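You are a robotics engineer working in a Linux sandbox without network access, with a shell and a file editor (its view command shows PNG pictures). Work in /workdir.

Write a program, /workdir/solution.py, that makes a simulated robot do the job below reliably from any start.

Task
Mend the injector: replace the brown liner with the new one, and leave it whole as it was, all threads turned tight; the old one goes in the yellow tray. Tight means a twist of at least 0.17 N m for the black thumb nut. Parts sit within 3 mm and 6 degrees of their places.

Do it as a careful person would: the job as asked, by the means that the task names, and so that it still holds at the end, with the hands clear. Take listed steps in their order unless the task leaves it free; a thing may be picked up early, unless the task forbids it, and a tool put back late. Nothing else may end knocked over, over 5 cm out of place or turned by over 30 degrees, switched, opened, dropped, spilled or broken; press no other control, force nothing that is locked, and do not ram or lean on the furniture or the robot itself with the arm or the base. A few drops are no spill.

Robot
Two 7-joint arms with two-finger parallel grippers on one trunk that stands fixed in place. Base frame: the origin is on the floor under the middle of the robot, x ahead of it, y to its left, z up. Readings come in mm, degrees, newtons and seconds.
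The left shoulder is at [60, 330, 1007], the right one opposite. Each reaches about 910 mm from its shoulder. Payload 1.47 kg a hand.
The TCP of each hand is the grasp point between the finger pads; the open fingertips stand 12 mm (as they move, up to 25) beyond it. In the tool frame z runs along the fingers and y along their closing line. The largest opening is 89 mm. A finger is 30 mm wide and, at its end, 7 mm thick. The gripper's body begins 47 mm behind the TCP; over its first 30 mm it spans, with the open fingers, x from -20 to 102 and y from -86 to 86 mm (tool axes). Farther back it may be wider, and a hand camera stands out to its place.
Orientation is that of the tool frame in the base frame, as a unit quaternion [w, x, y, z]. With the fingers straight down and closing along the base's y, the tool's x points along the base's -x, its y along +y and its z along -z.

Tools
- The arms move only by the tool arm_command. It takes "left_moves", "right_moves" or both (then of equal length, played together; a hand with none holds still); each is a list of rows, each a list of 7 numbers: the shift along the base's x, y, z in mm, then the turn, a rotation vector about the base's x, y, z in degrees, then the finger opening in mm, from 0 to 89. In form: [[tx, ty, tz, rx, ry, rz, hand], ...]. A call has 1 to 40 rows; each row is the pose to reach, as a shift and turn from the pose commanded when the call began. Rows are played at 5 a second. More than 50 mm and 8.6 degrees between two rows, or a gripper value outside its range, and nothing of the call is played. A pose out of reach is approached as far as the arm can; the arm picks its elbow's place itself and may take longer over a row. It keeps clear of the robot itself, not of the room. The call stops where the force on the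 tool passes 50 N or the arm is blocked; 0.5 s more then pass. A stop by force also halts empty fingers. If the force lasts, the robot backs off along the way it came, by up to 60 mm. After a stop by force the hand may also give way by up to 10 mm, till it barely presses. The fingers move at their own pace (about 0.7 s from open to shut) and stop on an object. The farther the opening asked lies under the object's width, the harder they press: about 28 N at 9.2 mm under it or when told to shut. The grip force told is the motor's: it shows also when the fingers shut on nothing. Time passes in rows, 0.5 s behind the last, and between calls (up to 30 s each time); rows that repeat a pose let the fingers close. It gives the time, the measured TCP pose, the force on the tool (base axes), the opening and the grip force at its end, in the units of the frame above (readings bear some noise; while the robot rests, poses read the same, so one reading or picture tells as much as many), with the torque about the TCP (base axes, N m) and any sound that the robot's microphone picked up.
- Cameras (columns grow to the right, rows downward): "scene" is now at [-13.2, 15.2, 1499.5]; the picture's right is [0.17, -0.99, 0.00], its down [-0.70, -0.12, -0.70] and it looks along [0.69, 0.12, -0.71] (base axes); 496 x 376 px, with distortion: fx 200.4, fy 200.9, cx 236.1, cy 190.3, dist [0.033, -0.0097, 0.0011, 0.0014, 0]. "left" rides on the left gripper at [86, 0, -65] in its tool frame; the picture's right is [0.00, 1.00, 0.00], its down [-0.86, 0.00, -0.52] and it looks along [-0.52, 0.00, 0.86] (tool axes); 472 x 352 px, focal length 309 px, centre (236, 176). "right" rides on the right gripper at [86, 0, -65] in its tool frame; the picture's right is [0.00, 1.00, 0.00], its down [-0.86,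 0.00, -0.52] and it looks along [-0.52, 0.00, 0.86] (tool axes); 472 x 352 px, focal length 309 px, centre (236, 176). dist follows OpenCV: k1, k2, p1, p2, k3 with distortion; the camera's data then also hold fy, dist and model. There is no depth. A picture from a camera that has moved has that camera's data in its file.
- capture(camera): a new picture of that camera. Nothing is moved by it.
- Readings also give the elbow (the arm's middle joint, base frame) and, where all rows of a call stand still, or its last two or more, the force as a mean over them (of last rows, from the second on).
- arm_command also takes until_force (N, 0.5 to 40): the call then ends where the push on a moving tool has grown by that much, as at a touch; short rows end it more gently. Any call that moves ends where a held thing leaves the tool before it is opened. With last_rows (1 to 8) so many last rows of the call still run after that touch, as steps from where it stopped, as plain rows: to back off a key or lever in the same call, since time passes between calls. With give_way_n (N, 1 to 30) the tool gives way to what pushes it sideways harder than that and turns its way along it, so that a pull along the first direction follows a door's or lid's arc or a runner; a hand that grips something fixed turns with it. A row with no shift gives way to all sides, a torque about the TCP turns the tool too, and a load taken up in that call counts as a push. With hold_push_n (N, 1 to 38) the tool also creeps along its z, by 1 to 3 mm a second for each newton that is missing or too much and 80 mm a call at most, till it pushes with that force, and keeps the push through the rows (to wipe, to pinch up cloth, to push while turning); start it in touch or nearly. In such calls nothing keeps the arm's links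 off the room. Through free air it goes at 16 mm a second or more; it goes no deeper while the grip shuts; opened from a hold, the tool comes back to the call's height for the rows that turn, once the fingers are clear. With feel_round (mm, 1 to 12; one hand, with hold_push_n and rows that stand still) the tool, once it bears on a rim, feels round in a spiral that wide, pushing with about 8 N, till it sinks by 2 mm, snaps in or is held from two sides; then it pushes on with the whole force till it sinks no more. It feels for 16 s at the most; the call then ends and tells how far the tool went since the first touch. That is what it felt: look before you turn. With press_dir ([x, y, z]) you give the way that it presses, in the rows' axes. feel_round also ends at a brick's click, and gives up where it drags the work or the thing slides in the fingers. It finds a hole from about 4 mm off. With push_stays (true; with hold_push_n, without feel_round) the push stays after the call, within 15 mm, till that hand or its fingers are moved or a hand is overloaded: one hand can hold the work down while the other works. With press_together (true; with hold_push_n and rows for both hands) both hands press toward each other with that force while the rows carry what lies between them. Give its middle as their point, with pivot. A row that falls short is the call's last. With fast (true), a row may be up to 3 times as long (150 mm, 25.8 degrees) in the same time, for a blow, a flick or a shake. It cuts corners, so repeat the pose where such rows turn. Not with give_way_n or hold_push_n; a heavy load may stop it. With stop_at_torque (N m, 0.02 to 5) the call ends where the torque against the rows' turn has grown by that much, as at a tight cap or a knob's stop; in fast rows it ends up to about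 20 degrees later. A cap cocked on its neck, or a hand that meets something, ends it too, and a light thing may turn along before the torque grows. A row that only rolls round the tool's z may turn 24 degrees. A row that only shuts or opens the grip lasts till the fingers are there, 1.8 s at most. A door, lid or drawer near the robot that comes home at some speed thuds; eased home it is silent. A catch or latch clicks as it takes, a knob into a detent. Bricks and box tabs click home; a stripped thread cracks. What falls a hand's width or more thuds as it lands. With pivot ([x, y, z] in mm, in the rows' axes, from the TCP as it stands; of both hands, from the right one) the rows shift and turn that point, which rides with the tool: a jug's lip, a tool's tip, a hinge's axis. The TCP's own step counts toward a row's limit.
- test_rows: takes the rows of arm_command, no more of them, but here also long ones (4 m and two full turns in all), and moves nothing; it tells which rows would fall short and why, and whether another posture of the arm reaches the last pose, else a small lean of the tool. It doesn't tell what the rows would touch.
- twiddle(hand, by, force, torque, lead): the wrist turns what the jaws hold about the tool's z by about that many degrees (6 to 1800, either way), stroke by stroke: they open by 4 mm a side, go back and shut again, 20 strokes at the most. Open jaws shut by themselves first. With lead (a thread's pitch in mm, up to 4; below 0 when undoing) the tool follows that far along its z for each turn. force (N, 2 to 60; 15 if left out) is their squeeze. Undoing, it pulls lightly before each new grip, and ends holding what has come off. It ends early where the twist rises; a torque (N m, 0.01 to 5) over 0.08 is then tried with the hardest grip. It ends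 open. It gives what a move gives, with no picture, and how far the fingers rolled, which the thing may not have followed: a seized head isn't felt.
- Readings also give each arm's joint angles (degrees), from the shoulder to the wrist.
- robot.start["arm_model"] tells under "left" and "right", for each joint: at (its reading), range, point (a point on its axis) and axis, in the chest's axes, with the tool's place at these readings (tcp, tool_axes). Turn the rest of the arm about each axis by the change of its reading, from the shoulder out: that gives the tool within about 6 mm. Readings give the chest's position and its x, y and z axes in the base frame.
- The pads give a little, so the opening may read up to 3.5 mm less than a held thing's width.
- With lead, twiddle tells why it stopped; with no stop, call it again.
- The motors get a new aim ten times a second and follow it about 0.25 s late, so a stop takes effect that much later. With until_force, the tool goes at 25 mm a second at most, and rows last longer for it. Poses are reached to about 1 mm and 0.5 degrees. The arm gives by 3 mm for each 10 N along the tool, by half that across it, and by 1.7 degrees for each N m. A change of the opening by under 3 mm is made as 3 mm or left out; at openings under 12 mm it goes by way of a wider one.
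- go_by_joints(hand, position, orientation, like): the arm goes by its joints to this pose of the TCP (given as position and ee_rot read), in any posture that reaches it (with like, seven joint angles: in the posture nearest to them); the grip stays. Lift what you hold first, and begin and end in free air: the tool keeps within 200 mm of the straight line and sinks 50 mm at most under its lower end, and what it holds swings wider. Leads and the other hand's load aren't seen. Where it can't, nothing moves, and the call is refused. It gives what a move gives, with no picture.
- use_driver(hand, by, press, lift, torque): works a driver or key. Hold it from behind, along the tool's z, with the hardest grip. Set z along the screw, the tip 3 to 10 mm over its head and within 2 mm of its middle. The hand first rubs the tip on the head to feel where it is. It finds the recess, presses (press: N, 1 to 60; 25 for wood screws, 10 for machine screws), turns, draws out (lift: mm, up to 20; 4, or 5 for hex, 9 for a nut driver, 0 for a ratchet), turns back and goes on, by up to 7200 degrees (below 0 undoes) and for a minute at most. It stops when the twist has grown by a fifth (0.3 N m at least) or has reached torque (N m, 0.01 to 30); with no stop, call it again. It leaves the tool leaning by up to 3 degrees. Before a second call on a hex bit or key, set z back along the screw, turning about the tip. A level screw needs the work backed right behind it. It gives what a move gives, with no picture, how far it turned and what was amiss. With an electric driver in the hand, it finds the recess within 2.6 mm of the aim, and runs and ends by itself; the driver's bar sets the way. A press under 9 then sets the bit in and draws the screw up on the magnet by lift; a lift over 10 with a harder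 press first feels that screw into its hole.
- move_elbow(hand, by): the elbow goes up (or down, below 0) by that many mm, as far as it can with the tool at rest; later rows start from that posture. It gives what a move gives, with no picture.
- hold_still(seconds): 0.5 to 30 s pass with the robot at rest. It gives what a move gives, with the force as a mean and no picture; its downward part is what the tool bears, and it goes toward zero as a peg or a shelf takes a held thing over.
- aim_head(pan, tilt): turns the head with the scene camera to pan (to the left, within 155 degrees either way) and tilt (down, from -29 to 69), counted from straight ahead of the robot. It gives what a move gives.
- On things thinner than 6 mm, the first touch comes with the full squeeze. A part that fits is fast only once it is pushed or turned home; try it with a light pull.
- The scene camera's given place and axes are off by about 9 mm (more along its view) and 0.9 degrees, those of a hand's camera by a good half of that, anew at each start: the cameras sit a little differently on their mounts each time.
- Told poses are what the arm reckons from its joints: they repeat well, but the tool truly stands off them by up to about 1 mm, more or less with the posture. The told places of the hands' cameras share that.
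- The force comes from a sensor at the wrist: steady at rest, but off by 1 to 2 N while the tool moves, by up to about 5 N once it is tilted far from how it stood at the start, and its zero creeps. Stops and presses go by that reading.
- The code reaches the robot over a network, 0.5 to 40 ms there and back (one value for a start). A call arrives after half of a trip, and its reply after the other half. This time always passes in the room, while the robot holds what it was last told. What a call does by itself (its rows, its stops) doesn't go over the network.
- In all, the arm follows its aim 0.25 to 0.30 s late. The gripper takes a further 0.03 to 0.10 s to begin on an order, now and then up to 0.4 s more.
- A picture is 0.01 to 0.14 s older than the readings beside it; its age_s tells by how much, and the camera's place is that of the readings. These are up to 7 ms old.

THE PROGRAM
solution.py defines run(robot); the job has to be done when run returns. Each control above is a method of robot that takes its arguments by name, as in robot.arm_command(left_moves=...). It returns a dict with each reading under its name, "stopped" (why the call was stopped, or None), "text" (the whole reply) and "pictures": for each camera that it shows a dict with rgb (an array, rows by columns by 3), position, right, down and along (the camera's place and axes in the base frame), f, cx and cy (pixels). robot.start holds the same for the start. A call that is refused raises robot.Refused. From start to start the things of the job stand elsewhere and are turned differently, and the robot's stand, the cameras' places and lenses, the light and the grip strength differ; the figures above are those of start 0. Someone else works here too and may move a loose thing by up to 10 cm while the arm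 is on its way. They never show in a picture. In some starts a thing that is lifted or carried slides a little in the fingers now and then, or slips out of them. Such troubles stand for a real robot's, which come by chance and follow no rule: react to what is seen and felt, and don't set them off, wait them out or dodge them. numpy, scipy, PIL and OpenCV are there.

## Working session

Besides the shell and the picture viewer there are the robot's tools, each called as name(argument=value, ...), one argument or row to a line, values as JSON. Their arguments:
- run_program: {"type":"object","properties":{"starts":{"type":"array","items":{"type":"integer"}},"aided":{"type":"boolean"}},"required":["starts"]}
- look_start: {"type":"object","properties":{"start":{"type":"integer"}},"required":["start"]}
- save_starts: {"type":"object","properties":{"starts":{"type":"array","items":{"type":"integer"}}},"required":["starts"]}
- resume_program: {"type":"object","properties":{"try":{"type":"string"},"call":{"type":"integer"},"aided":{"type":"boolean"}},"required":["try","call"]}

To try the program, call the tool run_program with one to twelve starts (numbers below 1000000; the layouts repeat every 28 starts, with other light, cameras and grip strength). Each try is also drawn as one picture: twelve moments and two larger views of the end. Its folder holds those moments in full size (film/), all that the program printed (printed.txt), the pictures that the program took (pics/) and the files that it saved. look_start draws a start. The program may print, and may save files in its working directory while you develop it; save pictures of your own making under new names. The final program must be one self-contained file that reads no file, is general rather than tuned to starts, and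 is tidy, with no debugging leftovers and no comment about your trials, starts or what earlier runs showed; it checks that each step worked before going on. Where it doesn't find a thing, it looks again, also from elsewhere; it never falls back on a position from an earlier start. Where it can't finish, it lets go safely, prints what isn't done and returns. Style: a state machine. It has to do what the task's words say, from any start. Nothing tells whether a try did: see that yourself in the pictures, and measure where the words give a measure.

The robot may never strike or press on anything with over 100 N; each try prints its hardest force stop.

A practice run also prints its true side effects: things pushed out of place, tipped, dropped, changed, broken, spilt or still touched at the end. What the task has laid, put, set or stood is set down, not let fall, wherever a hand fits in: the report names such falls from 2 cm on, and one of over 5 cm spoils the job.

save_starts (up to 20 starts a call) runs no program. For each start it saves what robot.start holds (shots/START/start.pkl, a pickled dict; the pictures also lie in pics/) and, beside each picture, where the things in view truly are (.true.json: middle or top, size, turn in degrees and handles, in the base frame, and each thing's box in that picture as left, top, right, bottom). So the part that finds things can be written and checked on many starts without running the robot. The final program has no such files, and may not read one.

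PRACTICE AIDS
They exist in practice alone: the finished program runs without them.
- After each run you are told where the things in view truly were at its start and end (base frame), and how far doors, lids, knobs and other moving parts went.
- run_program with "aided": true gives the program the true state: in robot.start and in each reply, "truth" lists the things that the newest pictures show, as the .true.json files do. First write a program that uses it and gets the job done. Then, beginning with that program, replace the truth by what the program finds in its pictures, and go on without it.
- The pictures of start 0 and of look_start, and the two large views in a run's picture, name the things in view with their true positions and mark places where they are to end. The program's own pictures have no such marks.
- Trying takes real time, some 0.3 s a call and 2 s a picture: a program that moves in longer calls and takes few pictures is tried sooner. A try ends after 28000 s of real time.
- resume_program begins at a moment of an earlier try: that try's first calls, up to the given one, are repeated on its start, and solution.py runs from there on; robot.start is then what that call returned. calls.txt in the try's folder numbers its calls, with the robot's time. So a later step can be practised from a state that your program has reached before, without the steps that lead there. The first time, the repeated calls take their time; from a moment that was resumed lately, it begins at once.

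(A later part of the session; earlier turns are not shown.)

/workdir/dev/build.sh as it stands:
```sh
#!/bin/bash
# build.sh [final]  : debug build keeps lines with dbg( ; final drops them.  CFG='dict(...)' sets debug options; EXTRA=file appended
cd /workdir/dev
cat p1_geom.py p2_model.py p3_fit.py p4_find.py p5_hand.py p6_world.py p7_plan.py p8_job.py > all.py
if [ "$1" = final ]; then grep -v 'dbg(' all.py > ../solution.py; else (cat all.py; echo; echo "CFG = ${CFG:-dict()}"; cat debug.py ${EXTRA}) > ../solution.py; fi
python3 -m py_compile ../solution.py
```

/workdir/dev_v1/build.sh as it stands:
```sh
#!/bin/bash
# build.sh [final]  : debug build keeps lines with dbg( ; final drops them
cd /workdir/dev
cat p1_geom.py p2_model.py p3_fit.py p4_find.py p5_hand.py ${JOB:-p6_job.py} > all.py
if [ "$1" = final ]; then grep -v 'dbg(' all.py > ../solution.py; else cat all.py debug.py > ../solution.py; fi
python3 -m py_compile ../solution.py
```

```bash
cd /workdir/dev; cat p7_plan.py; cat t_plan.py; cat debug.py
```

```text
# ---------------------------------------------------------------- where to grip and where to put down

LEAST_PITCH, MOST_PITCH, TRAY_PITCH = -60.0, 30.0, -45.0
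DROP = 13.0     # how far over its resting place a small part may be let go, where the fingers can't get lower


class Obstacles:
    """What the hand has to keep clear of while it deals with a part."""

    def __init__(self, world, part, also=()):
        self.back, self.scene = world.back, [*world.scene(part), *also]
        self.points = np.vstack([apply(pose, edges_of([prism])) for prism, pose in self.scene])
        self.gripper = gripper_shape(part.opening)
        self.gripper_points = edges_of(self.gripper, 10.0)

    def distance(self, points):
        behind = self.back + 0.5 * (points[:, 2] - BENCH) - points[:, 0]
        return float(min(behind.min(), distance_to(self.scene, points).min()))

    def clearance(self, tool):
        return min(self.distance(apply(tool, self.gripper_points)), distance_to(placed(self.gripper, tool), self.points).min())


class Planner:
    """Chooses the hand's poses. A choice is (merit, position, yaw, pitch, ...)."""

    def __init__(self, hand, world):
        self.hand, self.world = hand, world

    def yaws(self, spot, first, spacing):
        """Yaws that the last joint allows at a spot."""
        middle = self.hand.mid_yaw(spot)
        offsets = wrap(first - middle + np.arange(0, 360, spacing))
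        return middle + offsets[np.abs(offsets) < 150]

    def possible(self, choices, obstacles):
        """The choices that the arm reaches and at which the hand comes down clear of everything, the best first."""
        rated, choices = [], sorted(choices, key=lambda choice: choice[0])
        while choices or rated:
            if choices and (not rated or choices[-1][0] + 35 > rated[-1][0]):
                merit, position, yaw, pitch, *rest = choices.pop()
                slack = self.hand.slack(stance(position + 35 * UP, yaw, pitch))
                if slack > 3 and obstacles.clearance(stance(position, yaw, pitch)) > 0.2:
                    clear = min(obstacles.clearance(stance(position + rise * UP, yaw, pitch)) for rise in (12, 35, 60))
                    if clear > 0.2:
                        rated.append((merit + 0.5 * min(slack, 25) + 1.5 * min(clear, 15), position, yaw, pitch, *rest))
                        rated.sort(key=lambda choice: choice[0])
                continue
            _, position, yaw, pitch, *rest = rated.pop()
            if not pitch or self.hand.can_reach(position, yaw, pitch, self.world.cruising_height(pitch)):
                dbg('choice', position, yaw, pitch, *rest)
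                yield (position, yaw, pitch, *rest)

    def grasp(self, part, pose, plain, must_turn=False):
        """How to grip a part so as to turn it upright or nearer to it or, failing that, to carry it as it lies: the
        position, yaw and pitch, the pitch for putting it down, and whether it then stands."""
        choices = []
        for pose in [pose, part.turned_over(pose)] if part.reversible and not plain else [pose]:
            spot, axis = pose[:3, 3], pose[:3, 2]
            level = 15 < tilt_of(pose) < 165
            for yaw in self.yaws(spot, bearing(axis), 180) if level else self.yaws(spot, yaw_of(pose), 15 if plain else 30):
                slant = float(np.degrees(np.arctan2(axis @ heading(yaw), axis[2])))
                for pitch, lean, merit in self.swings(part, slant, plain, must_turn):
                    stands = abs(slant - lean + pitch) < 15
                    merit += self.liking(part, pose, yaw) - 0.03 * abs(yaw - self.hand.yaw)
                    merit -= sum(40 for tried in part.misses if length(np.subtract(tried, (yaw, pitch))) < 20)
                    for hold, position in self.finger_places(part, pose, yaw, pitch, lean, stands):
                        choices.append((merit + hold, position, yaw, pitch, lean, stands))
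        plate = placed(HEAD[:1], pose) if part is self.world.head and not plain else ()
        return next(self.possible(choices, Obstacles(self.world, part, plate)), None)

    def swings(self, part, slant, plain, must_turn):
        """Pitches for gripping and for putting down a part whose axis slants so, and their merit."""
        for pitch in (0.0, -20.0, -40.0, 30.0) if plain else (0.0, -15.0, -30.0, -45.0, LEAST_PITCH, 15.0, MOST_PITCH):
            if part is self.world.old:
                yield pitch, TRAY_PITCH, -0.6 * abs(wrap(slant + pitch - TRAY_PITCH - 90, 180)) - 0.2 * abs(pitch)
                continue
            aims = [(wrap(slant - side * tilt), leeway, 160 - tilt) for tilt, leeway in part.rests.items()
                    for side in ((1, -1) if tilt else (1,)) if not tilt or tilt < abs(slant) - 20]
            for swing, leeway, merit in aims + [(0.0, 0, 0)] * (not must_turn):
                lean = round(float(np.clip(pitch + swing, LEAST_PITCH, MOST_PITCH)), 1)
                missing = abs(pitch + swing - lean)
                if missing < leeway + 0.1:
                    yield pitch, lean, merit - 0.6 * missing - 0.12 * (abs(pitch) + abs(lean)) - 25 * bool(pitch)

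    def liking(self, part, pose, yaw):
        """The camera is to look along the injector's bar, and the head is to go back the way round that it was."""
        injector = self.world.injector
        usual = self.hand.easy_yaw(injector[:3, 3], yaw_of(injector), 180) - yaw_of(injector)
        if part is self.world.head or part is self.world.ring and part.place == 'injector':
            off = yaw - yaw_of(pose) - usual
            return 25.0 * (abs(wrap(off, 180)) < 5) + 10.0 * (abs(wrap(off)) < 5)
        return 0.0

    def finger_places(self, part, pose, yaw, pitch, lean, stands):
        """Positions of the TCP at which the pads cover much of the part's axis, and their merit. The fingers' corners
        stay over what the part rests on, now and when it is put down."""
        across, _, along = stance([0, 0, 0], yaw, pitch)[:3, :3].T
        down = (stance([0, 0, 0], yaw, pitch) @ inverse(stance([0, 0, 0], yaw, lean)))[:3, :3] @ -UP
        axis = apply(pose, np.outer(np.arange(part.span[0] + 0.5, part.span[1]), UP))
        aside, ahead = (values.ravel() for values in np.meshgrid(np.arange(-20, 20.1, 1.0), np.arange(-4, 22, 0.5)))
        tips = axis.mean(0) + np.outer(aside, across) + np.outer(ahead, along)
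        corners = tips[:, None] + np.outer([15, -15], across)
        offsets = axis - axis.mean(0)
        inside = np.minimum(15 - np.abs(offsets @ across - aside[:, None]), ahead[:, None] - offsets @ along)
        covered = np.clip(inside / 4, 0, 1).sum(1)
        body = apply(pose, corners_of(part.shape))
        drop = np.maximum((corners @ down).max(1) - (body @ down).max() + (part.floor if stands else 1.0), 0)
        allowed = (covered >= 3) & ((drop <= DROP) | (part is self.world.old))
        if part is self.world.head or part.place == 'injector':
            allowed &= apply(inverse(pose), corners)[..., 2].min(1) >= part.floor - 0.01
        merit = 2 * np.minimum(covered, 8) + 0.3 * covered - 0.8 * drop * (part is not self.world.old) - 0.15 * np.abs(aside)
        ground = body[:, 2].min() + min(1.8, part.width / 12)
        for height in (ground, BENCH + PLATE_TOP + 1) if part.place == 'astray' and ground < BENCH + PLATE_TOP else (ground,):
            rating = np.where(allowed & (corners[..., 2].min(1) >= height - 0.01), merit, -np.inf)
            if np.isfinite(rating.max()):
                yield float(rating.max()), tips[rating.argmax()] - fingertip(part.width) * along

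    def rest(self, part, yaw, pitch, height):
        """For the TCP over the origin: its height when the held part or a finger touches a level at the given height,
        and the part's corners then."""
        tool = stance([0, 0, 0], yaw, pitch)
        body = apply(tool @ part.pose, corners_of(part.shape))
        rise = height - min(body[:, 2].min(), apply(tool, corners_of(finger_shape(part.width)))[:, 2].min())
        return rise, body + rise * UP

    def parking(self, part):
        """The position, yaw and pitch for setting the held part down on bare bench, well away from its edges. A part
        that won't stand yet is put where the hand can turn it further."""
        hand, world, obstacles = self.hand, self.world, Obstacles(self.world, part)
        tilt = tilt_of(stance([0, 0, 0], 0, part.lean) @ part.pose)
        stands = (min(tilt, 180 - tilt) if part.reversible else tilt) < part.rests[0] + 4
        spacing = 5 if stands else 16
        cells = Plan.GRID[::spacing, ::spacing].reshape(-1, 3)
        reach = np.linalg.norm(cells - at(hand.shoulder, 0), axis=1)
        cells, reach = (values[(world.room[Plan.cells(cells)] > 32) & (reach < 690)] for values in (cells, reach))
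        cost = np.linalg.norm(cells - at(world.injector[:3, 3], 0), axis=1) + np.maximum(reach - 600, 0) * 0.6
        cost += np.maximum(130 - world.margin[Plan.cells(cells)], 0) * 1.5
        for cell in cells[np.argsort(cost)]:
            choices = []
            for yaw in self.yaws(cell, hand.mid_yaw(cell), 22.5):
                rise, body = self.rest(part, yaw, part.lean, BENCH)
                position = at(cell - body.mean(0), rise)
                body = np.linspace(body, body.mean(0), 4).reshape(-1, 3) + at(position, 0)
                if world.room[Plan.cells(body)].min() > 16 and obstacles.distance(body) > 32:
                    choices.append((-0.03 * abs(yaw - hand.yaw) - 0.05 * abs(yaw - hand.mid_yaw(cell)), position, yaw, part.lean))
            for choice in self.possible(choices, obstacles):
                pose = stance(*choice) @ part.pose
                if stands or self.grasp(part, shift(z=BENCH - apply(pose, corners_of(part.shape))[:, 2].min()) @ pose, False, True):
                    return choice
        raise Trouble('there is no free place on the bench')

    def discarding(self, part):
        """The position, yaw and pitch for laying the held liner in the tray, as nearly level as may be."""
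        middle, choices = self.world.tray[:3, 3], []
        for pitch in (TRAY_PITCH, -30.0, -15.0, 0.0):
            for yaw in self.hand.mid_yaw(middle) + np.arange(-60, 61, 15):
                rise, body = self.rest(part, yaw, pitch, BENCH + TRAY_FLOOR + 1)
                position = at(middle - 0.7 * body.mean(0), rise)
                choices.append((BENCH - body[:, 2].mean() - 0.02 * abs(yaw - self.hand.mid_yaw(middle)), position, yaw, pitch))
        return next(self.possible(choices, Obstacles(self.world, part)), None)

    def fitting_yaw(self, part):
        """The yaw for fitting the held part: with the camera along the bar if the hand is upright."""
        hand, world = self.hand, self.world
        seat = world.injector @ world.seat_of(part)
        if not part.lean:
            twisted = yaw_of(stance([0, 0, 0], 0) @ part.pose) if part is world.head else 0.0
            return hand.easy_yaw(seat[:3, 3], yaw_of(seat) - twisted, 180)
        choices, obstacles = [], Obstacles(world, part)
        for yaw in self.yaws(seat[:3, 3], yaw_of(seat), 15):
            position = seat[:3, 3] - (stance([0, 0, 0], yaw, part.lean) @ part.pose)[:3, 3]
            clear = obstacles.clearance(stance(position + (DROP + 10) * UP, yaw, part.lean))
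            choices.append((2 * min(clear, 12), position + 65 * UP, yaw, part.lean))
        for _, yaw, _ in self.possible(choices, obstacles):
            return yaw
        raise Trouble(f'the hand has no way to fit {part.name}')
exec(open('/workdir/dev/off.py').read())
dbg=lambda *a:None
class R: pass
def setup(s,run='017'):
    r=R(); r.start=pickle.load(open(f'/workdir/shots/{s}/start.pkl','rb')); r.test_rows=lambda **k: {'text':'every row is in reach'}
    h=Hand(r,'left'); w=World(h)
    ck=pickle.load(open(sorted(glob.glob(f'/workdir/runs/{run}_start{s}/ck*.pkl'))[0],'rb'))
    vars(w).update(ck['world']); w.set_holder(w.holder); h.reply=ck['reply']
    return h,w,Planner(h,w)
def settle(part,pose):
    t=tilt_of(pose)
    if part.reversible and t>90: pose=part.turned_over(pose); t=180-t
    rest=min(part.rests,key=lambda r:abs(r-t)-part.rests[r])
    ax=np.cross(UP,pose[:3,2]); ax=ax/max(length(ax),1e-9); m=apply(pose,part.middle)
    pose=shift(*m)@turn(*(ax*(rest-t)))@shift(*-m)@pose
    return shift(z=BENCH-apply(pose,corners_of(part.shape))[:,2].min())@pose,rest
def cycle(h,w,pl,part,pose,plain):
    out=''
    for k in range(6):
        g=pl.grasp(part,pose,plain)
        if not g: return out+' NOGRASP',None
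        pos,yaw,pitch,lean,stands=g
        if part.reversible and (stance(pos,yaw,lean)@inverse(stance(pos,yaw,pitch))@pose)[2,2]<0: pose=part.turned_over(pose)
        part.place,part.pose,part.lean='hand',inverse(stance(pos,yaw,pitch))@pose,lean
        out+=' %.0f>%.0f'%(pitch,lean)
        try:
            if part is w.old: return out+(' ok' if pl.discarding(part) else ' NOTRAY'),None
            if part is w.new and stands: pl.fitting_yaw(part); return out+' ok',None
            c=pl.parking(part)
        except Trouble as e: return out+' NOPLACE',None
        pose,rest=settle(part,stance(*c)@part.pose); part.place,part.pose='astray',pose
        if rest==0: return out+' ok',pose
    return out+' LOOP',None
if __name__=='__main__':
  for s in map(int,sys.argv[1:]):
    h,w,pl=setup(s); rng=np.random.default_rng(s); t0=time.time()
    if s in(14,20,24): w.injector=shift(*(-30*heading(bearing(w.injector[:3,3]-h.shoulder))))@w.injector
    print('start',s,end=': ')
    for part in w.parts:
        if part is w.new: w.old.place='tray'
        keep=part.place,part.pose
        out,pose=cycle(h,w,pl,part,w.pose_of(part),True); print(out,end=';')
        part.place,part.pose=('bench',pose) if pose is not None else keep
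    print(' %.0fs'%(time.time()-t0))
    for part,tilts in((w.head,(101,0)),(w.nuts[0],(90,180,49)),(w.ring,(90,)),(w.new,(90,)),(w.old,(90,))):
      keep=part.place,part.pose
      for tilt in tilts:
        res=[]; t0=time.time()
        while len(res)<4:
            pose=turn(z=rng.uniform(0,360))@turn(y=tilt)@turn(z=90); c=apply(pose,corners_of(part.shape))
            pose=shift(*(w.injector[:3,3]+rng.normal(size=3)*[70,110,0]-at(c.mean(0),c[:,2].min())))@pose
            pts=apply(pose,edges_of(part.shape)); part.place,part.pose='astray' if tilt else 'bench',pose
            if distance_to(w.scene(part),pts).min()<1 or w.room[Plan.cells(pts)].min()<1: continue
            out,_=cycle(h,w,pl,part,pose,not tilt)
            if 'ok' not in out: out+='(r%.0f d%.0f)'%(apart(pose[:3,3],h.shoulder),distance_to(w.scene(part),pts).min())
            res.append(out)
        print('  ',part.name[4:9],tilt,' |'.join(res),'%.0fs'%(time.time()-t0),flush=True)
      part.place,part.pose=keep


# ======== development logging, checkpoints and made-up drops
import pickle as _pickle, time as _time, builtins as _builtins, glob as _glob
np.set_printoptions(precision=1, suppress=True, linewidth=250)
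_LOG = []
_LAST = {}
_LOGF = open('log.txt', 'w')
_look = Hand.look
def _logged_look(self):
    p = _look(self)
    job = _LAST.get('job'); w = job.world
    _LOG.append(1)
    known = dict(injector=w.injector, tray=w.tray, holder=w.holder, parts=[(q.place, q.pose, q.thread) for q in w.parts], part=w.parts.index(job.part) if job.part else None)
    _pickle.dump(dict(data=_LAST['pic'], tool=p.tool, width=self.width, mount=self.mount, truth=_LAST.get('truth'), clock=self.reply['clock'], tag=_LAST.get('tag'), state=_LAST.get('state'), known=known), open('v%03d.pkl' % (len(_LOG) - 1), 'wb'))
    return p
Hand.look = _logged_look
class _Spy:
    def __init__(s, robot):
        s.r = robot; s.start = robot.start; s.Refused = robot.Refused; s.f = open('trace.txt', 'w'); s.n = 0
    def __getattr__(s, name):
        def call(**kw):
            if name == 'arm_command' and _LAST.get('drop'): kw = _LAST['drop'](s, kw)
            s.n += 1
            r = getattr(s.r, name)(**kw)
            if name == 'capture':
                _LAST['pic'] = r['pictures'][kw['camera']]; _LAST['truth'] = r.get('truth')
                s.f.write('%d capture %s v%03d\n' % (s.n, kw['camera'], len(_LOG)))
            elif 'clock' in r and 'left_position' in r:
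                rows = kw.get('left_moves')
                arg = ('%dx%s' % (len(rows), np.round(rows[-1], 1)) if rows else '') + ''.join(' %s=%s' % (k, v) for k, v in kw.items() if not k.endswith('_moves') and k not in ('like', 'orientation'))
                ex = ' | '.join(l for l in r['text'].split('\n') if not l.startswith(('clock', 'left_', 'right_', 'chest', 'head pan', 'left joints', 'right joints')))
                s.f.write('%d %.1f %s %s -> %s w%.1f g%.0f F%s T%s J%s %s\n' % (s.n, r['clock'], name[:3], arg, r['left_position'], r['left_width'], r['left_grasp_force'], r['left_ft_force'], r['left_ft_torque'], [round(j) for j in r['left_joint angles']], ex[:260]))
                _LAST['clock'] = r['clock']
            _LAST['n'] = s.n
            s.f.flush()
            return r
        return call
def _state_of(job):
    h, w = job.hand, job.world
    return dict(hand={k: v for k, v in vars(h).items() if k not in ('robot', 'reply')}, reply={k: v for k, v in h.reply.items() if k not in ('pictures', 'truth')},
                world={k: v for k, v in vars(w).items() if k in ('injector', 'holder', 'tray', 'room', 'margin', 'back')},
                parts=[{k: v for k, v in vars(p).items() if k in ('place', 'pose', 'thread', 'lean', 'square', 'misses')} for p in w.parts],
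                job=dict(focus=job.focus, pulled=job.pulled, troubles=job.troubles), n=_LAST.get('n', 0))
def _restore(robot, d):
    job = Job.__new__(Job); h = Hand.__new__(Hand); vars(h).update(d['hand']); h.robot = robot; h.reply = d['reply']
    job.robot, job.hand, job.world, job.part = robot, h, World(h), None
    job.planner = Planner(h, job.world); vars(job.world).update(d['world']); vars(job).update(d['job'])
    for p, q in zip(job.world.parts, d['parts']): vars(p).update(q)
    return job
def dbg(*a):
    if a[0] == '==':
        job = a[-1]; a = a[:-1]; _LAST['job'] = job; _LAST['state'] = a[1]
        if _time.time() - _LAST.setdefault('t0', _time.time()) > CFG.get('cap', 1500): raise SystemError('real time cap')
        if a[1] == 'decide':
            _pickle.dump(_state_of(job), open('ck%04d.pkl' % _LAST.get('n', 0), 'wb'))
            return
        _plan_drop(job, a[1])
    _builtins.print('[%d %.0fs v%d]' % (_LAST.get('n', 0), _LAST.get('clock', 0), len(_LOG) - 1), *[round(float(x), 2) if isinstance(x, (float, np.floating)) else x for x in a], file=_LOGF, flush=True)
def print(*a):
    dbg('!!', *a); _builtins.print('[%d]' % _LAST.get('n', 0), *a)
_RNG = None
def _plan_drop(job, state):
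    """Opens the fingers for a moment somewhere in a carry, to practise what follows a slip."""
    _LAST['drop'] = None
    wanted = _LAST.setdefault('wanted', None)
    if wanted is None:
        wanted = _LAST['wanted'] = list(CFG.get('drops', []))
        if CFG.get('random'):
            options = CFG.get('options', [(k, 'park') for k in range(4)] + [(4, 'discard')] + [(k, 'fit') for k in (0, 1, 2, 3, 5)])
            wanted += [options[i] for i in _RNG.choice(len(options), CFG['random'], replace=False)]
    key = (job.world.parts.index(job.part), state) if job.part else None
    if key not in wanted: return
    wanted.remove(key)
    left = [int(_RNG.integers(*CFG.get('rows', (1, 22))))]
    def hook(spy, kw):
        rows = kw['left_moves']
        if not job.hand.holding: return kw
        if len(rows) < left[0]:
            left[0] -= len(rows); return kw
        _LAST['drop'] = None
        k = max(left[0] - 1, 0)
        rows = rows[:k] + [r[:6] + [job.part.width + 6] for r in (rows[k:] + rows[-1:] * 3)[:3]]
        dbg('DROP', job.part.name, k)
        spy.n += 1
        spy.r.arm_command(left_moves=rows)
        return dict(left_moves=[[0.0] * 6 + [job.hand.opening]] * 3)
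    _LAST['drop'] = hook
def run(robot):
    global _RNG
    t = _time.time(); spy = _Spy(robot)
    _RNG = np.random.default_rng([CFG.get('salt', 0), int(abs(sum(robot.start.get('left_position', [0])) * 10))])
    try:
        if CFG.get('resume'):
            d = _pickle.load(open(CFG['resume'], 'rb')); job = _restore(spy, d); spy.n = _LAST['n'] = d['n']
            job.run(job.decide)
        else:
            job = Job(spy); job.run(job.prepare)
    finally: _builtins.print('real time %.0f s' % (_time.time() - t))
```

```bash
cd /workdir/dev; cat p8_job.py
```

```text
# ---------------------------------------------------------------- the job

STROKE, SNUG, TIGHT = 270.0, 0.12, 0.17
SURVEY = [((430, 330, 1080), 45), ((470, 160, 1080), 15), ((480, -30, 1080), -10)]
MOST_TROUBLES, MOST_STEPS = 16, 260


class Job:
    """The state machine. Each state is a method that returns the next one."""

    def __init__(self, robot):
        self.robot = robot
        self.hand = Hand(robot, 'left')
        self.world = World(self.hand)
        self.planner = Planner(self.hand, self.world)
        self.part = None            # the part that is being worked on
        self.focus = None           # where the hand was at the last trouble
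        self.pulled = np.zeros(3)   # how far the robot has slid the injector
        self.troubles = 0

    def run(self, state):
        steps = 0
        while state:
            dbg('==', state.__name__, self.part and self.part.name, self)
            steps += 1
            try:
                if steps > MOST_STEPS and state == self.decide:
                    raise Hopeless("the job doesn't get on")
                state = state()
            except (Trouble, self.robot.Refused) as trouble:
                print(f'{state.__name__}: {trouble}')
                self.troubles += 1
                self.focus = self.hand.position
                if state == self.give_up:
                    state = self.report
                elif self.troubles > MOST_TROUBLES or isinstance(trouble, Hopeless):
                    state = self.give_up
                else:
                    state = self.recover

    # ---- moves that several states share

    def rise(self, pitch=None):
        """Takes the hand up over everything."""
        hand = self.hand
        height = self.world.cruising_height(hand.pitch if pitch is None else pitch)
        if hand.position[2] < height - 2:
            hand.go(hand.within_reach(at(hand.position, height), 3, hand.yaw, hand.pitch), pitch=hand.pitch)
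        return height

    def travel(self, position, yaw, pitch=0.0):
        """Goes over everything to above a place, or as near to it as the arm reaches."""
        height = max(self.rise(pitch), position[2])
        self.hand.go(self.hand.within_reach(at(position, height), 3, yaw, pitch), yaw, pitch)

    def look_round(self, place, height, count=4):
        """Pictures from over a place, with the hand rolled on between them."""
        hand = self.hand
        spot = hand.within_reach([min(place[0], self.world.back + 0.5 * (height - BENCH) - 140), place[1], height])
        way = 1 if hand.yaw - hand.mid_yaw(hand.position) < 0 else -1
        self.travel(spot, hand.mid_yaw(spot) - way * (180 - 180 / count))
        pictures = [hand.look()]
        for _ in range(count - 1):
            hand.roll(way * 360 / count)
            pictures.append(hand.look())
        return pictures

    def sink(self, position, careful=14.0, within=0.6):
        """Goes down to a place, slowly at the last. Tells by how much it fell short."""
        hand = self.hand
        if hand.position[2] > position[2] + careful + 2:
            if hand.move_to(position + careful * UP, 4.0, 5.0) > 2:
                return length(position - hand.position)
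        hand.go(at(position, hand.position[2]), pitch=hand.pitch, within=within)
        return hand.move_to(position)

    def reach_down(self, position):
        short = self.sink(position)
        if short > 2:
            raise Trouble(f'the fingers met something {short:.0f} mm too early')

    def lift(self, height):
        if self.hand.move_to(self.hand.position + height * UP, 6.0, 2.5) > 2:
            raise Trouble(f"{self.part.name} doesn't come free")

    def let_go(self, part, place):
        part.pose, part.place = self.world.pose_of(part), place
        self.hand.open_to(part.opening)

    def confirm(self, part):
        """Makes sure by a picture that a part sits in its place on the injector."""
        self.rise()
        picture = self.hand.look()
        self.world.sight_injector(picture)
        if not self.world.is_seated(part, [picture]):
            raise Trouble(f"{part.name} isn't seen in its place")

    # ---- finding the things

    def prepare(self):
        """Puts the right arm out of the way and brings the left one into a plain posture."""
        other = Hand(self.robot, 'right')
        other.unwind(np.array([330.0, -480.0, 1100.0]), -45)
        self.hand.unwind(np.array(SURVEY[0][0], float), SURVEY[0][1])
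        return self.survey

    def survey(self):
        """Finds the things, and measures how the camera sits on the hand from views all round the injector."""
        hand, world = self.hand, self.world
        pictures = []
        for position, yaw in SURVEY:
            hand.go(np.add(position, [15 * (self.troubles % 3), 40 * (self.troubles % 4), 0]), yaw, -12)
            pictures.append(hand.look())
        score, start = Plan(pictures).find_slab('teal', 150, 120, PLATE_TOP)
        dbg('slab', score)
        if score < 0.5:
            raise Trouble("the injector isn't seen")
        world.injector = start
        for height in (LOOKOUT, HOVER + 3):
            position = hand.within_reach(at(start[:3, 3], height))
            hand.go(position, hand.mid_yaw(position) + np.sign(hand.yaw - hand.mid_yaw(position)) * 135)
            pictures += self.look_round(position, height)
        start, mount = Plan(pictures[-8:-4]).find_slab('teal', 150, 120, PLATE_TOP)[1], hand.mount

        def locate(picture):
            return lambda n: (picture.tool @ mount @ nudge(n[:6]), start @ shift(*n[6:8]) @ turn(z=n[8]))

        numbers, marks = fit_edges([(picture, world.assembly(), [], locate(picture)) for picture in pictures],
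                                   [10, 10, 10, 2, 2, 2, 8, 8, 5], [14, 10, 6, 4, 3, 2, 2])
        dbg('calibration', numbers, np.array([good / max(tried, 1) for good, tried in marks]) * 100)
        if any(good <= 0.55 * tried for good, tried in marks[-8:]):
            raise Trouble("the views of the injector don't agree")
        hand.mount, world.injector = mount @ nudge(numbers[:6]), locate(pictures[0])(numbers)[1]
        for picture in pictures:
            picture.pose = picture.tool @ hand.mount
        plan = Plan(pictures)
        (tray_score, tray), (rod_score, holder) = plan.find_slab('yellow', 130, 110, 18), plan.find_rod('blue', 40, 78)
        dbg('injector', world.injector[:3, 3], yaw_of(world.injector), 'tray', tray_score, tray[:3, 3], 'holder', rod_score, holder[:3, 3])
        if tray_score < 0.5 or rod_score < 0.2:
            raise Trouble("the tray or the new liner isn't seen")
        world.tray = tray
        world.set_holder(holder)
        world.set_bench(plan)
        return self.decide

    def recover(self):
        """After a trouble: lets go of what isn't held properly, and takes the hand up."""
        hand, world = self.hand, self.world
        if world.room is None:
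            hand.go(at(hand.position, max(hand.position[2], LOOKOUT)), within=30)
            return self.prepare
        if not hand.holding and self.part:
            world.lose(self.part)
            hand.open_to(max(self.part.opening, hand.width + 4))
        self.rise()
        return self.search

    def search(self):
        """Looks the bench over for things that have been moved and for a lost part, from one place after another."""
        hand, world = self.hand, self.world
        self.part = part = world.first('hand') or world.first('lost')
        middle = world.injector[:3, 3]
        places = [self.focus, middle, *(middle + [x, y, 0] for x in (-60, 90) for y in (-220, 220, 420))]
        tried = []
        for place in places:
            if not hand.holding:
                hand.open_to(80)
                self.travel(at(hand.position, LOOKOUT), hand.yaw)
                if hand.contorted:
                    hand.unwind(hand.position, hand.mid_yaw(hand.position))
            pictures = self.look_round(place, HOVER if hand.holding else LOOKOUT)
            world.find_again(pictures)
            if not part or part.place != 'lost':
                return self.decide
            liking = -np.linalg.norm(Plan.GRID - at(self.focus, 0), axis=2) / 1000
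            liking[(world.margin < 2) | (Plan.GRID[..., 0] > world.back + 10)] = -np.inf
            specks = Plan(pictures, world.scene(part)).find_specks(part.colour, part.width, liking)
            for spot, _ in zip(specks, range(3)):
                if all(apart(spot, other) > 15 for other in tried):
                    tried.append(spot)
                    if self.inspect(part, spot):
                        return self.decide
        raise Hopeless(f"{part.name} isn't found where the hand can get at it")

    def inspect(self, part, spot):
        """Looks closely at a spot where a lost part may be. Tells whether it is there."""
        world = self.world
        pictures = self.look_round(spot, max(HOVER, spot[2] + 70))
        if apart(spot, world.injector[:3, 3]) < 90:
            world.sight_injector(*pictures)
            if world.is_seated(part, pictures):
                part.place = 'injector'
                return True
        over_tray = distance_to(placed(TRAY, world.tray), at(spot, BENCH + 2)) < 0
        if part is world.old and over_tray and world.lies_in_tray(part, pictures):
            part.place = 'tray'
            return True
        if not world.identify(part, pictures, spot):
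            return False
        if part is not world.old and tilt_of(part.pose) < 6 and abs(part.pose[2, 3] - BENCH) < 2.5:
            part.pose, part.place = shift(*at(part.pose[:3, 3], BENCH)) @ turn(z=yaw_of(part.pose)), 'bench'
        dbg('found', part.name, part.place, apply(part.pose, part.middle), tilt_of(part.pose), bearing(part.pose[:3, 2]))
        if self.planner.grasp(part, part.pose, part.place == 'bench'):
            return True
        world.lose(part)
        return False

    # ---- choosing the next step

    def decide(self):
        """Picks the next step from where the parts are."""
        world = self.world
        self.part = world.first('hand') or world.first('lost') or world.first('astray') or self.next_part()
        part = self.part
        if not part:
            return self.finish
        if part.place == 'hand':
            return self.discard if part is world.old else self.fit if part.square and part is self.next_part() else self.park
        if part.place == 'lost':
            self.focus = part.pose[:3, 3]
            return self.search
        if part.place != 'astray' and self.shortfall() > 0:
            self.part = None
            return self.pull_nearer
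        if part.place == 'injector' and part.thread:
            return self.unscrew if world.old.place == 'injector' else self.tighten if part.thread == 'snug' else self.screw
        return self.take

    def next_part(self):
        """The part whose turn it is: outermost first till the old liner is out, then innermost first."""
        world = self.world
        if world.old.place == 'injector':
            return world.first('injector')
        waiting = [part for part in (world.new, world.ring, world.head, *world.nuts) if part.place != 'injector' or part.thread in ('on', 'off')]
        return next(iter(waiting + [nut for nut in world.nuts if nut.thread != 'tight']), None)

    # ---- sliding the injector

    def shortfall(self):
        """By how much the injector stands too far off for the upright hand."""
        spots = [at(apply(self.world.injector, [x, 0, 0]), z) for x, z in ((STUD_X, HOVER), (-STUD_X, HOVER), (0, HOVER + 25))]
        return 6.0 - min(self.hand.slack(stance(spot, 0)) for spot in spots)

    def pull_nearer(self):
        self.slide_injector(-(self.shortfall() + 10) * heading(bearing(self.world.injector[:3, 3] - self.hand.shoulder)))
        return self.decide

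    def slide_injector(self, way):
        """Takes the injector by its column, with the hand leaning for reach, and slides it over the bench."""
        hand, world = self.hand, self.world
        hand.open_to(62)
        for _ in range(2):
            middle = world.injector[:3, 3]
            yaw = hand.mid_yaw(middle) + wrap(yaw_of(world.injector) - hand.mid_yaw(middle), 180)
            self.travel(middle, yaw, -25)
            world.sight_injector(hand.look())
        self.reach_down(at(world.injector[:3, 3] + 10 * heading(yaw), BENCH + 83))
        hand.grip(44.5)
        before = hand.position
        try:
            hand.slide(way, 4.0)
        finally:
            self.pulled += at(hand.position - before, 0)
            world.injector = shift(*at(hand.position - before, 0)) @ world.injector
            hand.open_to(62)
        self.rise()
        world.sight_injector(hand.look())

    # ---- the nuts

    def reach_nut(self, nut, way):
        """Brings the open fingers round a nut on its stud, with the wrist wound back for a stroke that way."""
        hand, world = self.hand, self.world
        hand.open_to(nut.opening)
        spot = world.pose_of(nut)[:3, 3]
        self.travel(spot, hand.mid_yaw(spot) - way * STROKE / 2)
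        world.sight_injector(hand.look())
        height = BENCH + nut.seat[2, 3] + 8.5 + fingertip(nut.width)
        self.reach_down(at(world.pose_of(nut)[:3, 3], height))
        return height

    def stroke(self, nut, degrees, **options):
        """Grips a nut and turns it. Tells whether it turned all the way."""
        whole = self.hand.roll(degrees, opening=nut.width - 10, **options)
        self.hand.check_grip(nut.width)
        self.hand.holding = False
        return whole

    def wind_back(self, nut, way, height):
        hand = self.hand
        hand.roll(hand.mid_yaw(hand.position) - way * STROKE / 2 - hand.yaw, opening=nut.opening, rise=height - hand.position[2])

    def unscrew(self):
        """Turns a nut back, stroke by stroke, till a light pull lifts it."""
        hand, world, nut = self.hand, self.world, self.part
        height = self.reach_nut(nut, 1)
        for stroke in range(14):
            self.stroke(nut, STROKE)
            if not hand.touch(4 * UP, 3.0, 1.0):
                dbg('off after', stroke + 1)
                nut.thread = 'off'
                self.hold(nut, shift(z=4) @ world.pose_of(nut), 0.0, True)
                self.lift(14)
                return self.decide
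            self.wind_back(nut, 1, height)
        raise Trouble(f"{nut.name} doesn't come off")

    def screw(self):
        """Runs a nut down till it is snug."""
        nut = self.part
        height = self.reach_nut(nut, -1)
        for stroke in range(12):
            if not self.stroke(nut, -STROKE, rise=-0.8, stop_at_torque=SNUG):
                dbg('snug after', stroke + 1)
                self.hand.open_to(nut.opening)
                nut.thread = 'snug'
                self.confirm(nut)
                return self.decide
            self.wind_back(nut, -1, height)
        raise Trouble(f"{nut.name} doesn't run down")

    def tighten(self):
        """Turns a snug nut on in small steps till the twist at the resting wrist is well over what is asked."""
        hand, nut = self.hand, self.part
        self.reach_nut(nut, -1)
        nut.thread = 'on'
        hand.play([[0] * 6] * 3)
        zero = hand.twist
        self.stroke(nut, 0)
        for turned in np.arange(5, STROKE, 5):
            hand.roll(-5)
            dbg('twist', turned, hand.twist - zero)
            if hand.twist - zero > TIGHT + (0.1 if turned < 120 else 0.05):
                hand.open_to(nut.opening)
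                nut.thread = 'tight'
                self.confirm(nut)
                return self.decide
        raise Trouble(f"{nut.name} doesn't get tight")

    # ---- carrying parts

    def hold(self, part, pose, lean, square):
        """Notes how a part sits in the shut fingers."""
        self.hand.check_grip(part.width)
        part.pose, part.place, part.lean, part.square = inverse(self.hand.pose) @ pose, 'hand', lean, square
        gripped = apply(part.pose, np.mean(part.span) * UP)
        part.pose = shift(y=-gripped[1]) @ part.pose
        dbg('held', gripped, self.hand.width, lean, square)

    def take(self):
        """Looks at a part, grips it and lifts it free."""
        hand, world, part = self.hand, self.world, self.part
        hand.open_to(part.opening)
        spot, plain = world.pose_of(part)[:3, 3], part.place != 'astray'
        if part.place == 'injector':
            self.travel(spot, hand.easy_yaw(spot, yaw_of(world.injector), 180))
            world.sight_injector(hand.look())
        elif plain:
            pose, share = world.sight_part(part, self.look_round(spot, HOVER, 2), part.pose, [8, 8, 0, 0, 0, 10 * (part is world.head)])
            if share < part.least_share:
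                raise Trouble(f"{part.name} isn't where it was")
            part.pose = pose
        pose = world.pose_of(part)
        grasp = self.planner.grasp(part, pose, plain)
        if not grasp:
            raise Trouble(f'the hand has no way to grip {part.name}')
        position, yaw, pitch, lean, stands = grasp
        part.misses += [(yaw, pitch)] * (not plain)
        self.travel(position, yaw, pitch)
        self.reach_down(position)
        hand.grip(part.width)
        if part.reversible and (stance(position, yaw, lean) @ inverse(stance(position, yaw, pitch)) @ pose)[2, 2] < 0:
            pose = part.turned_over(pose)
        top = HOLDER_TOP if part.place == 'holder' else part.rim if pose[2, 3] > BENCH + 14 else 0.0
        self.hold(part, pose, lean, stands and (part is world.new or plain and not pitch))
        self.lift(max(8.0, BENCH + top + 6 - pose[2, 3]))
        part.misses = []
        return self.decide

    def park(self):
        """Sets the held part down on the bench."""
        hand, world, part = self.hand, self.world, self.part
        position, yaw, pitch = self.planner.parking(part)
        self.travel(position, yaw, pitch)
        short = self.sink(position - 5 * UP, 20, 1.5)
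        dbg('short', short)
        if not 0 < short < 18:
            world.room[np.linalg.norm(Plan.GRID - at(position, 0), axis=2) < 50] = 0
            raise Trouble(f"{part.name} didn't come to rest on the bench")
        if not part.square:
            hand.slide(UP)
        self.let_go(part, 'bench' if part.square and short < 8 else 'lost')
        part.pose = shift(*at(part.pose[:3, 3], BENCH)) @ turn(z=yaw_of(part.pose))
        self.rise()
        return self.decide

    def discard(self):
        """Lays the old liner in the tray, and looks whether it lies there."""
        hand, world, part = self.hand, self.world, self.part
        for _ in range(2):
            choice = self.planner.discarding(part)
            if not choice:
                raise Trouble('the hand has no way to the tray')
            self.travel(*choice)
            world.sight_tray(hand.look())
        short = self.sink(choice[0] - 8 * UP, 24, 1.5)
        dbg('short', short)
        if short > 20:
            raise Trouble(f'{part.name} met something over the tray')
        hand.slide(2.5 * UP)
        self.let_go(part, 'tray')
        hand.move_to(hand.position + 25 * UP, 4.0, 5.0)
        self.rise()
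        hand.open_to(80)
        picture = hand.look()
        world.sight_tray(picture)
        if not world.lies_in_tray(part, [picture]):
            raise Trouble(f"{part.name} isn't seen in the tray")
        return self.decide

    def fit(self):
        """Puts the held part in its place on the injector."""
        hand, world, part = self.hand, self.world, self.part
        depth = part.rim - world.seat_of(part)[2, 3]
        for attempt in range(4):
            self.line_up(part, 12, attempt == 0)
            picture = hand.look()
            world.sight_injector(picture)
            self.sight_held(part, picture)
            self.line_up(part, 6)
            if not self.sink(hand.position - (world.gap_under(part) + 8) * UP, 44):
                raise Trouble(f'{part.name} met nothing where its seat should be')
            dbg('gap', world.gap_under(part), hand.reading('ft_force'))
            if attempt and world.gap_under(part) > depth - 3:
                self.feel_in()
            if 2.5 < world.gap_under(part) < depth - 3:
                hand.move_to(hand.position - (world.gap_under(part) + 2) * UP, 7.0)
                dbg('pushed', world.gap_under(part), hand.reading('ft_force'))
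            if world.gap_under(part) < min(depth / 2, DROP + 5):
                self.let_go(part, 'injector')
                hand.move_to(hand.position + 12 * UP, 4.0, 5.0)
                self.confirm(part)
                return self.decide
            self.lift(depth + 6 - world.gap_under(part))
        part.square = False
        raise Trouble(f"{part.name} doesn't go into its place")

    def sight_held(self, part, picture):
        """Corrects from a picture how a part sits in the fingers, where it may have slid."""
        hand, world = self.hand, self.world
        pose = world.pose_of(part)
        frame = shift(*apply(pose, np.mean(part.span) * UP)) @ turn(z=hand.yaw)
        pose, share = world.sight_part(part, [picture], pose, [0.7, 0.5, 3, 0, 0, 3 * (part is world.head)], (8, 5, 3, 2), frame)
        if share > part.least_share:
            part.pose = inverse(hand.pose) @ pose

    def line_up(self, part, gap, from_afar=False):
        """Holds a part with this gap over its place on the injector."""
        hand, world = self.hand, self.world
        yaw = self.planner.fitting_yaw(part) if from_afar or not part.lean else hand.yaw
        position = apply(world.injector, at(part.seat[:3, 3], part.rim + gap)) - (stance([0, 0, 0], yaw, part.lean) @ part.pose)[:3, 3]
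        if from_afar:
            self.travel(position, yaw, part.lean)
        hand.go(position, yaw, part.lean, within=1.5 if gap > 6 else 0.4)

    def feel_in(self):
        """Feels round for the hole with the part resting on its rim."""
        self.hand.play([[0] * 6] * 5, hold_push_n=5.0, feel_round=4.0, press_dir=[0.0, 0.0, -1.0])
        dbg('felt', self.hand.reply['stopped'])

    # ---- ending

    def finish(self):
        """Slides the injector back if it was pulled nearer, looks it over once more and takes the hand away."""
        world = self.world
        if length(self.pulled) > 15:
            self.slide_injector(-self.pulled)
        pictures = self.look_round(world.injector[:3, 3], HOVER, 2)
        world.sight_injector(*pictures)
        for self.part in (world.head, *world.nuts):
            if not world.is_seated(self.part, pictures):
                raise Trouble(f"{self.part.name} isn't seen in its place")
        self.part = None
        self.travel(np.array(SURVEY[0][0], float), 90)
        return self.report

    def give_up(self):
        """Sets down what the hand holds and takes the hand away."""
        self.part = self.world.first('hand')
        if self.hand.holding and self.part:
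            self.park()
        self.hand.open_to(max(self.hand.opening, min(self.hand.width + 10, 89)))
        if self.world.room is not None:
            self.travel(np.array(SURVEY[0][0], float), 90)
        return self.report

    def report(self):
        world = self.world
        undone = [f'{part.name} is not in its place' for part in world.parts if part.place != ('tray' if part is world.old else 'injector')]
        undone += [f'{nut.name} has not been tightened' for nut in world.nuts if nut.thread != 'tight']
        print('Not done: ' + '; '.join(undone) + '.' if undone else 'The injector is mended.')


def run(robot):
    job = Job(robot)
    job.run(job.prepare)
```

```bash
cd /workdir/dev; ./build.sh final; grep -n "dbg" ../solution.py | head; wc ../solution.py; python3 -m pyflakes ../solution.py 2>/dev/null | head
```

```text
 1604  9672 81987 ../solution.py
```

run_program(
  starts=[100,101],
)

```text
start 100: the program ran to its end; ended at 765 s after 369 calls; force stops 0; side effects: none; picture: runs/019_start100/film.png
truly, at the start (base frame, mm): injector body middle [599.0, 65.0, 799.0], turned -127.0 degrees; new liner middle [684.0, 251.0, 793.0], turned -107.0 degrees; injector head middle [599.0, 65.0, 844.0], turned -127.0 degrees; black thumb nut middle [626.0, 101.0, 846.0], turned -127.0 degrees; black thumb nut middle [572.0, 29.0, 846.0], turned -127.0 degrees; split scrap top [625.0, -183.0, 754.0], turned -82.0 degrees; yellow tray middle [625.0, -183.0, 762.0], turned -82.0 degrees
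truly, at the end (base frame, mm): injector body middle [599.0, 65.0, 799.0], turned -127.0 degrees; injector head middle [599.0, 65.0, 844.0], turned -127.0 degrees; black thumb nut middle [626.0, 101.0, 846.0], turned 127.0 degrees; black thumb nut middle [572.0, 30.0, 846.0], turned -59.0 degrees; split scrap top [626.0, -184.0, 754.0], turned -82.0 degrees; liner holder middle [684.0, 251.0, 767.0], turned -107.0 degrees
The injector is mended.

start 101: the program ran to its end; ended at 748 s after 372 calls; force stops 0; side effects: none; picture: runs/019_start101/film.png
truly, at the start (base frame, mm): injector body middle [532.0, 117.0, 799.0], turned -67.0 degrees; new liner middle [621.0, 354.0, 793.0], turned -83.0 degrees; injector head middle [532.0, 117.0, 844.0], turned -67.0 degrees; black thumb nut middle [514.0, 158.0, 846.0], turned -67.0 degrees; black thumb nut middle [550.0, 75.0, 846.0], turned -67.0 degrees; split scrap top [641.0, -84.0, 754.0], turned -68.0 degrees; liner holder middle [621.0, 354.0, 767.0], turned -83.0 degrees; yellow tray middle [641.0, -84.0, 762.0], turned -68.0 degrees
truly, at the end (base frame, mm): injector body middle [531.0, 116.0, 799.0], turned -67.0 degrees; injector head middle [531.0, 116.0, 844.0], turned -67.0 degrees; black thumb nut middle [513.0, 157.0, 846.0], turned 22.0 degrees; black thumb nut middle [548.0, 75.0, 846.0], turned 70.0 degrees; brown liner middle [652.0, -90.0, 757.0], turned -95.0 degrees; split scrap top [641.0, -85.0, 754.0], turned -68.0 degrees; liner holder middle [621.0, 354.0, 767.0], turned -83.0 degrees
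The injector is mended.
```

View /workdir/runs/019_start100/film.png

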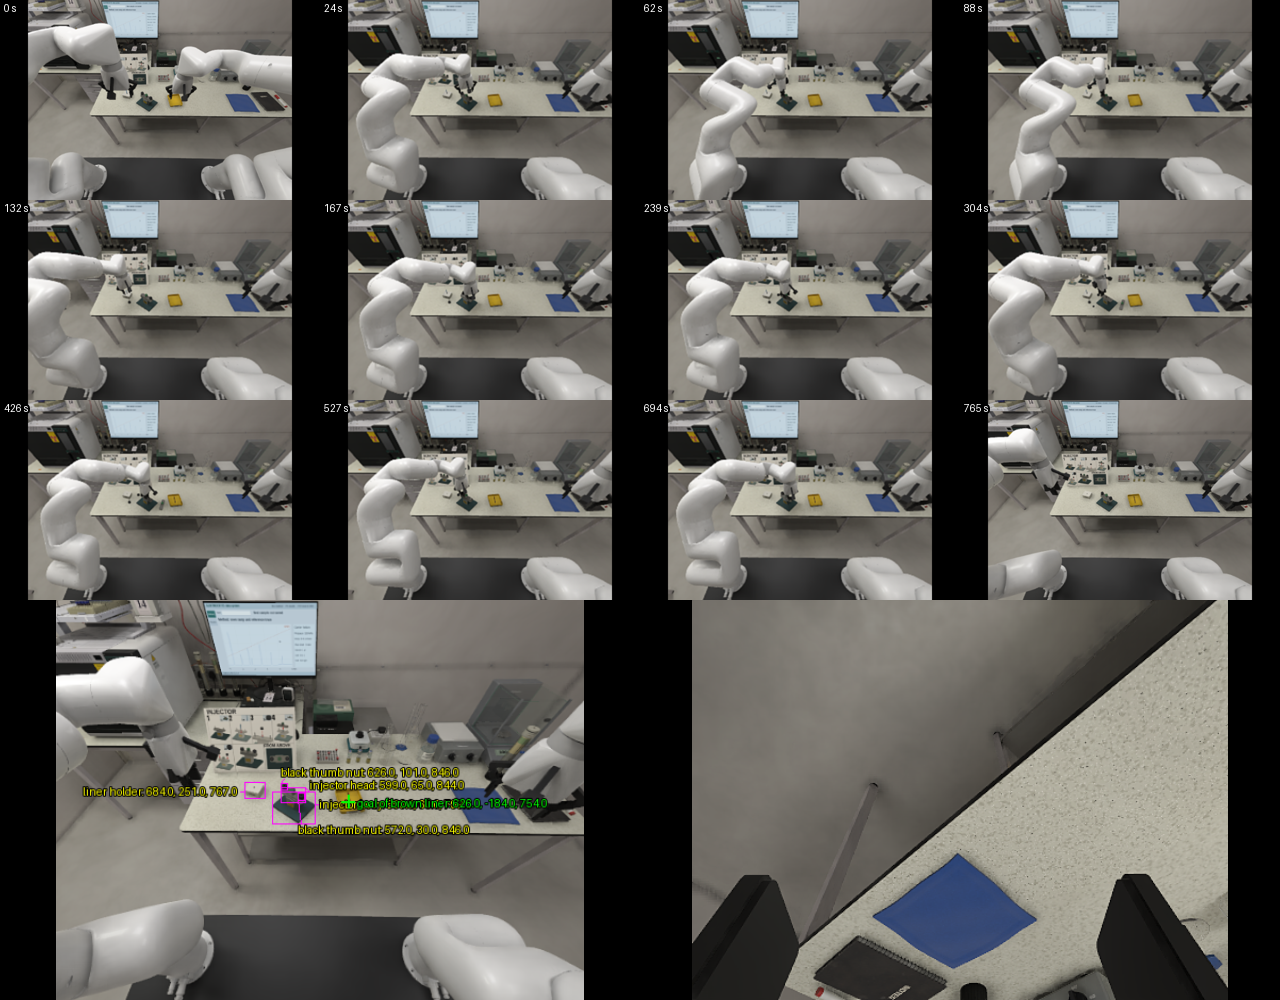

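```bash
cd /workdir; cp solution.py final_v1.py; ls runs/019_start100 runs/019_start100/film; cat runs/019_start100/printed.txt
```

```text
runs/019_start100:
calls.txt
film
film.png
pics
printed.txt
solution.py

runs/019_start100/film:
00_0s.png
01_24s.png
02_62s.png
03_88s.png
04_132s.png
05_167s.png
06_239s.png
07_304s.png
08_426s.png
09_527s.png
10_694s.png
11_765s.png
The injector is mended.
```

```bash
cd /workdir; ls runs/019_start100/pics | grep png | tr '\n' ' '; cat dev/mont.py; cat dev/off.py; head -5 runs/019_start100/calls.txt
```

```text
000_left.png 000_right.png 000_scene.png 005_left.png 007_left.png 009_left.png 012_left.png 014_left.png 016_left.png 019_left.png 021_left.png 023_left.png 025_left.png 028_left.png 032_left.png 084_left.png 131_left.png 147_left.png 166_left.png 177_left.png 180_left.png 190_left.png 193_left.png 195_left.png 205_left.png 216_left.png 219_left.png 221_left.png 232_left.png 241_left.png 244_left.png 246_left.png 256_left.png 263_left.png 266_left.png 268_left.png 279_left.png 287_left.png 290_left.png 314_left.png 316_left.png 318_left.png 330_left.png 340_left.png 343_left.png 367_left.png 369_left.png 393_left.png 395_left.png 414_left.png 416_left.png 418_left.png import sys
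from PIL import Image, ImageDraw
out=sys.argv[1]; cols=int(sys.argv[2]); sc=float(sys.argv[3]); rot=int(sys.argv[4]); fs=sys.argv[5:]
ims=[Image.open(f).convert('RGB') for f in fs]
ims=[i.rotate(180) if rot else i for i in ims]
ims=[i.resize((int(i.width*sc),int(i.height*sc)),Image.BICUBIC) for i in ims]
w=max(i.width for i in ims);h=max(i.height for i in ims)
W=Image.new('RGB',(w*cols,h*((len(ims)+cols-1)//cols)))
for k,i in enumerate(ims):
    ImageDraw.Draw(i).text((3,3),fs[k].split('/')[-1],fill=(255,255,0))
    W.paste(i,((k%cols)*w,(k//cols)*h))
W.save(out)
def dbg(*a): print(*a)
import pickle,glob,sys,time
for f in('p1_geom','p2_model','p3_fit','p4_find','p5_hand','p6_world','p7_plan','p8_job'): exec(open(f'/workdir/dev/{f}.py').read())
np.set_printoptions(precision=2,suppress=True,linewidth=170)
def load(f,mount=None):
    d=pickle.load(open(f,'rb')); p=Picture(d['data']); p.tool=d['tool']; p.mount=d['mount'] if mount is None else mount
    p.pose=p.tool@p.mount; p.fingers=placed(finger_shape(d['width'],1.5),p.tool); p.truth=[t for t in d['truth'] or [] if 'centre' in t]; p.width=d['width']; return p
def true(p,name):
    return [t for t in p.truth or [] if t['name']==name]
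def draw(p,scene,sc=3,crop=None):
    im=cv2.resize(p.rgb.astype('u1'),None,fx=sc,fy=sc,interpolation=cv2.INTER_CUBIC)
    for pr,pose in scene:
        eye=apply(inverse(pose),p.pose[:3,3]); pts,_=pr.silhouette(eye,1.5)
        top=np.vstack([np.linspace(a,b,max(2,int(length(a-b)/2))) for a,b in zip(pr.outline,np.roll(pr.outline,1,0))])
        pts=np.vstack([pts,np.c_[top,np.full(len(top),pr.high)]])
        for u,v in (p.project(apply(pose,pts))+0.5)*sc-0.5: cv2.circle(im,(int(round(u)),int(round(v))),1 if sc>4 else 0,(255,0,255),-1)
    if crop: im=im[crop[1]*sc:crop[3]*sc,crop[0]*sc:crop[2]*sc]
    return im
def save(ims,cols,name='/tmp/a.png'):
    while len(ims)%cols: ims.append(ims[0]*0)
    cv2.imwrite(name,np.vstack([np.hstack(ims[i:i+cols]) for i in range(0,len(ims),cols)])[...,::-1])
WHOLE=BODY+moved(HEAD,0,76)+moved(NUT,45,86)+moved(NUT,-45,86)
1 2.3 s go_by_joints
2 4.3 s go_by_joints
3 5.4 s arm_command
4 5.5 s capture
5 7.4 s arm_command
```

```bash
cd /workdir/runs/019_start100/pics; python3 /workdir/dev/mont.py /tmp/a.png 3 1 0 205_left.png 216_left.png 219_left.png 232_left.png 241_left.png 263_left.png 287_left.png 416_left.png 418_left.png
```

```text
(no output)
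```

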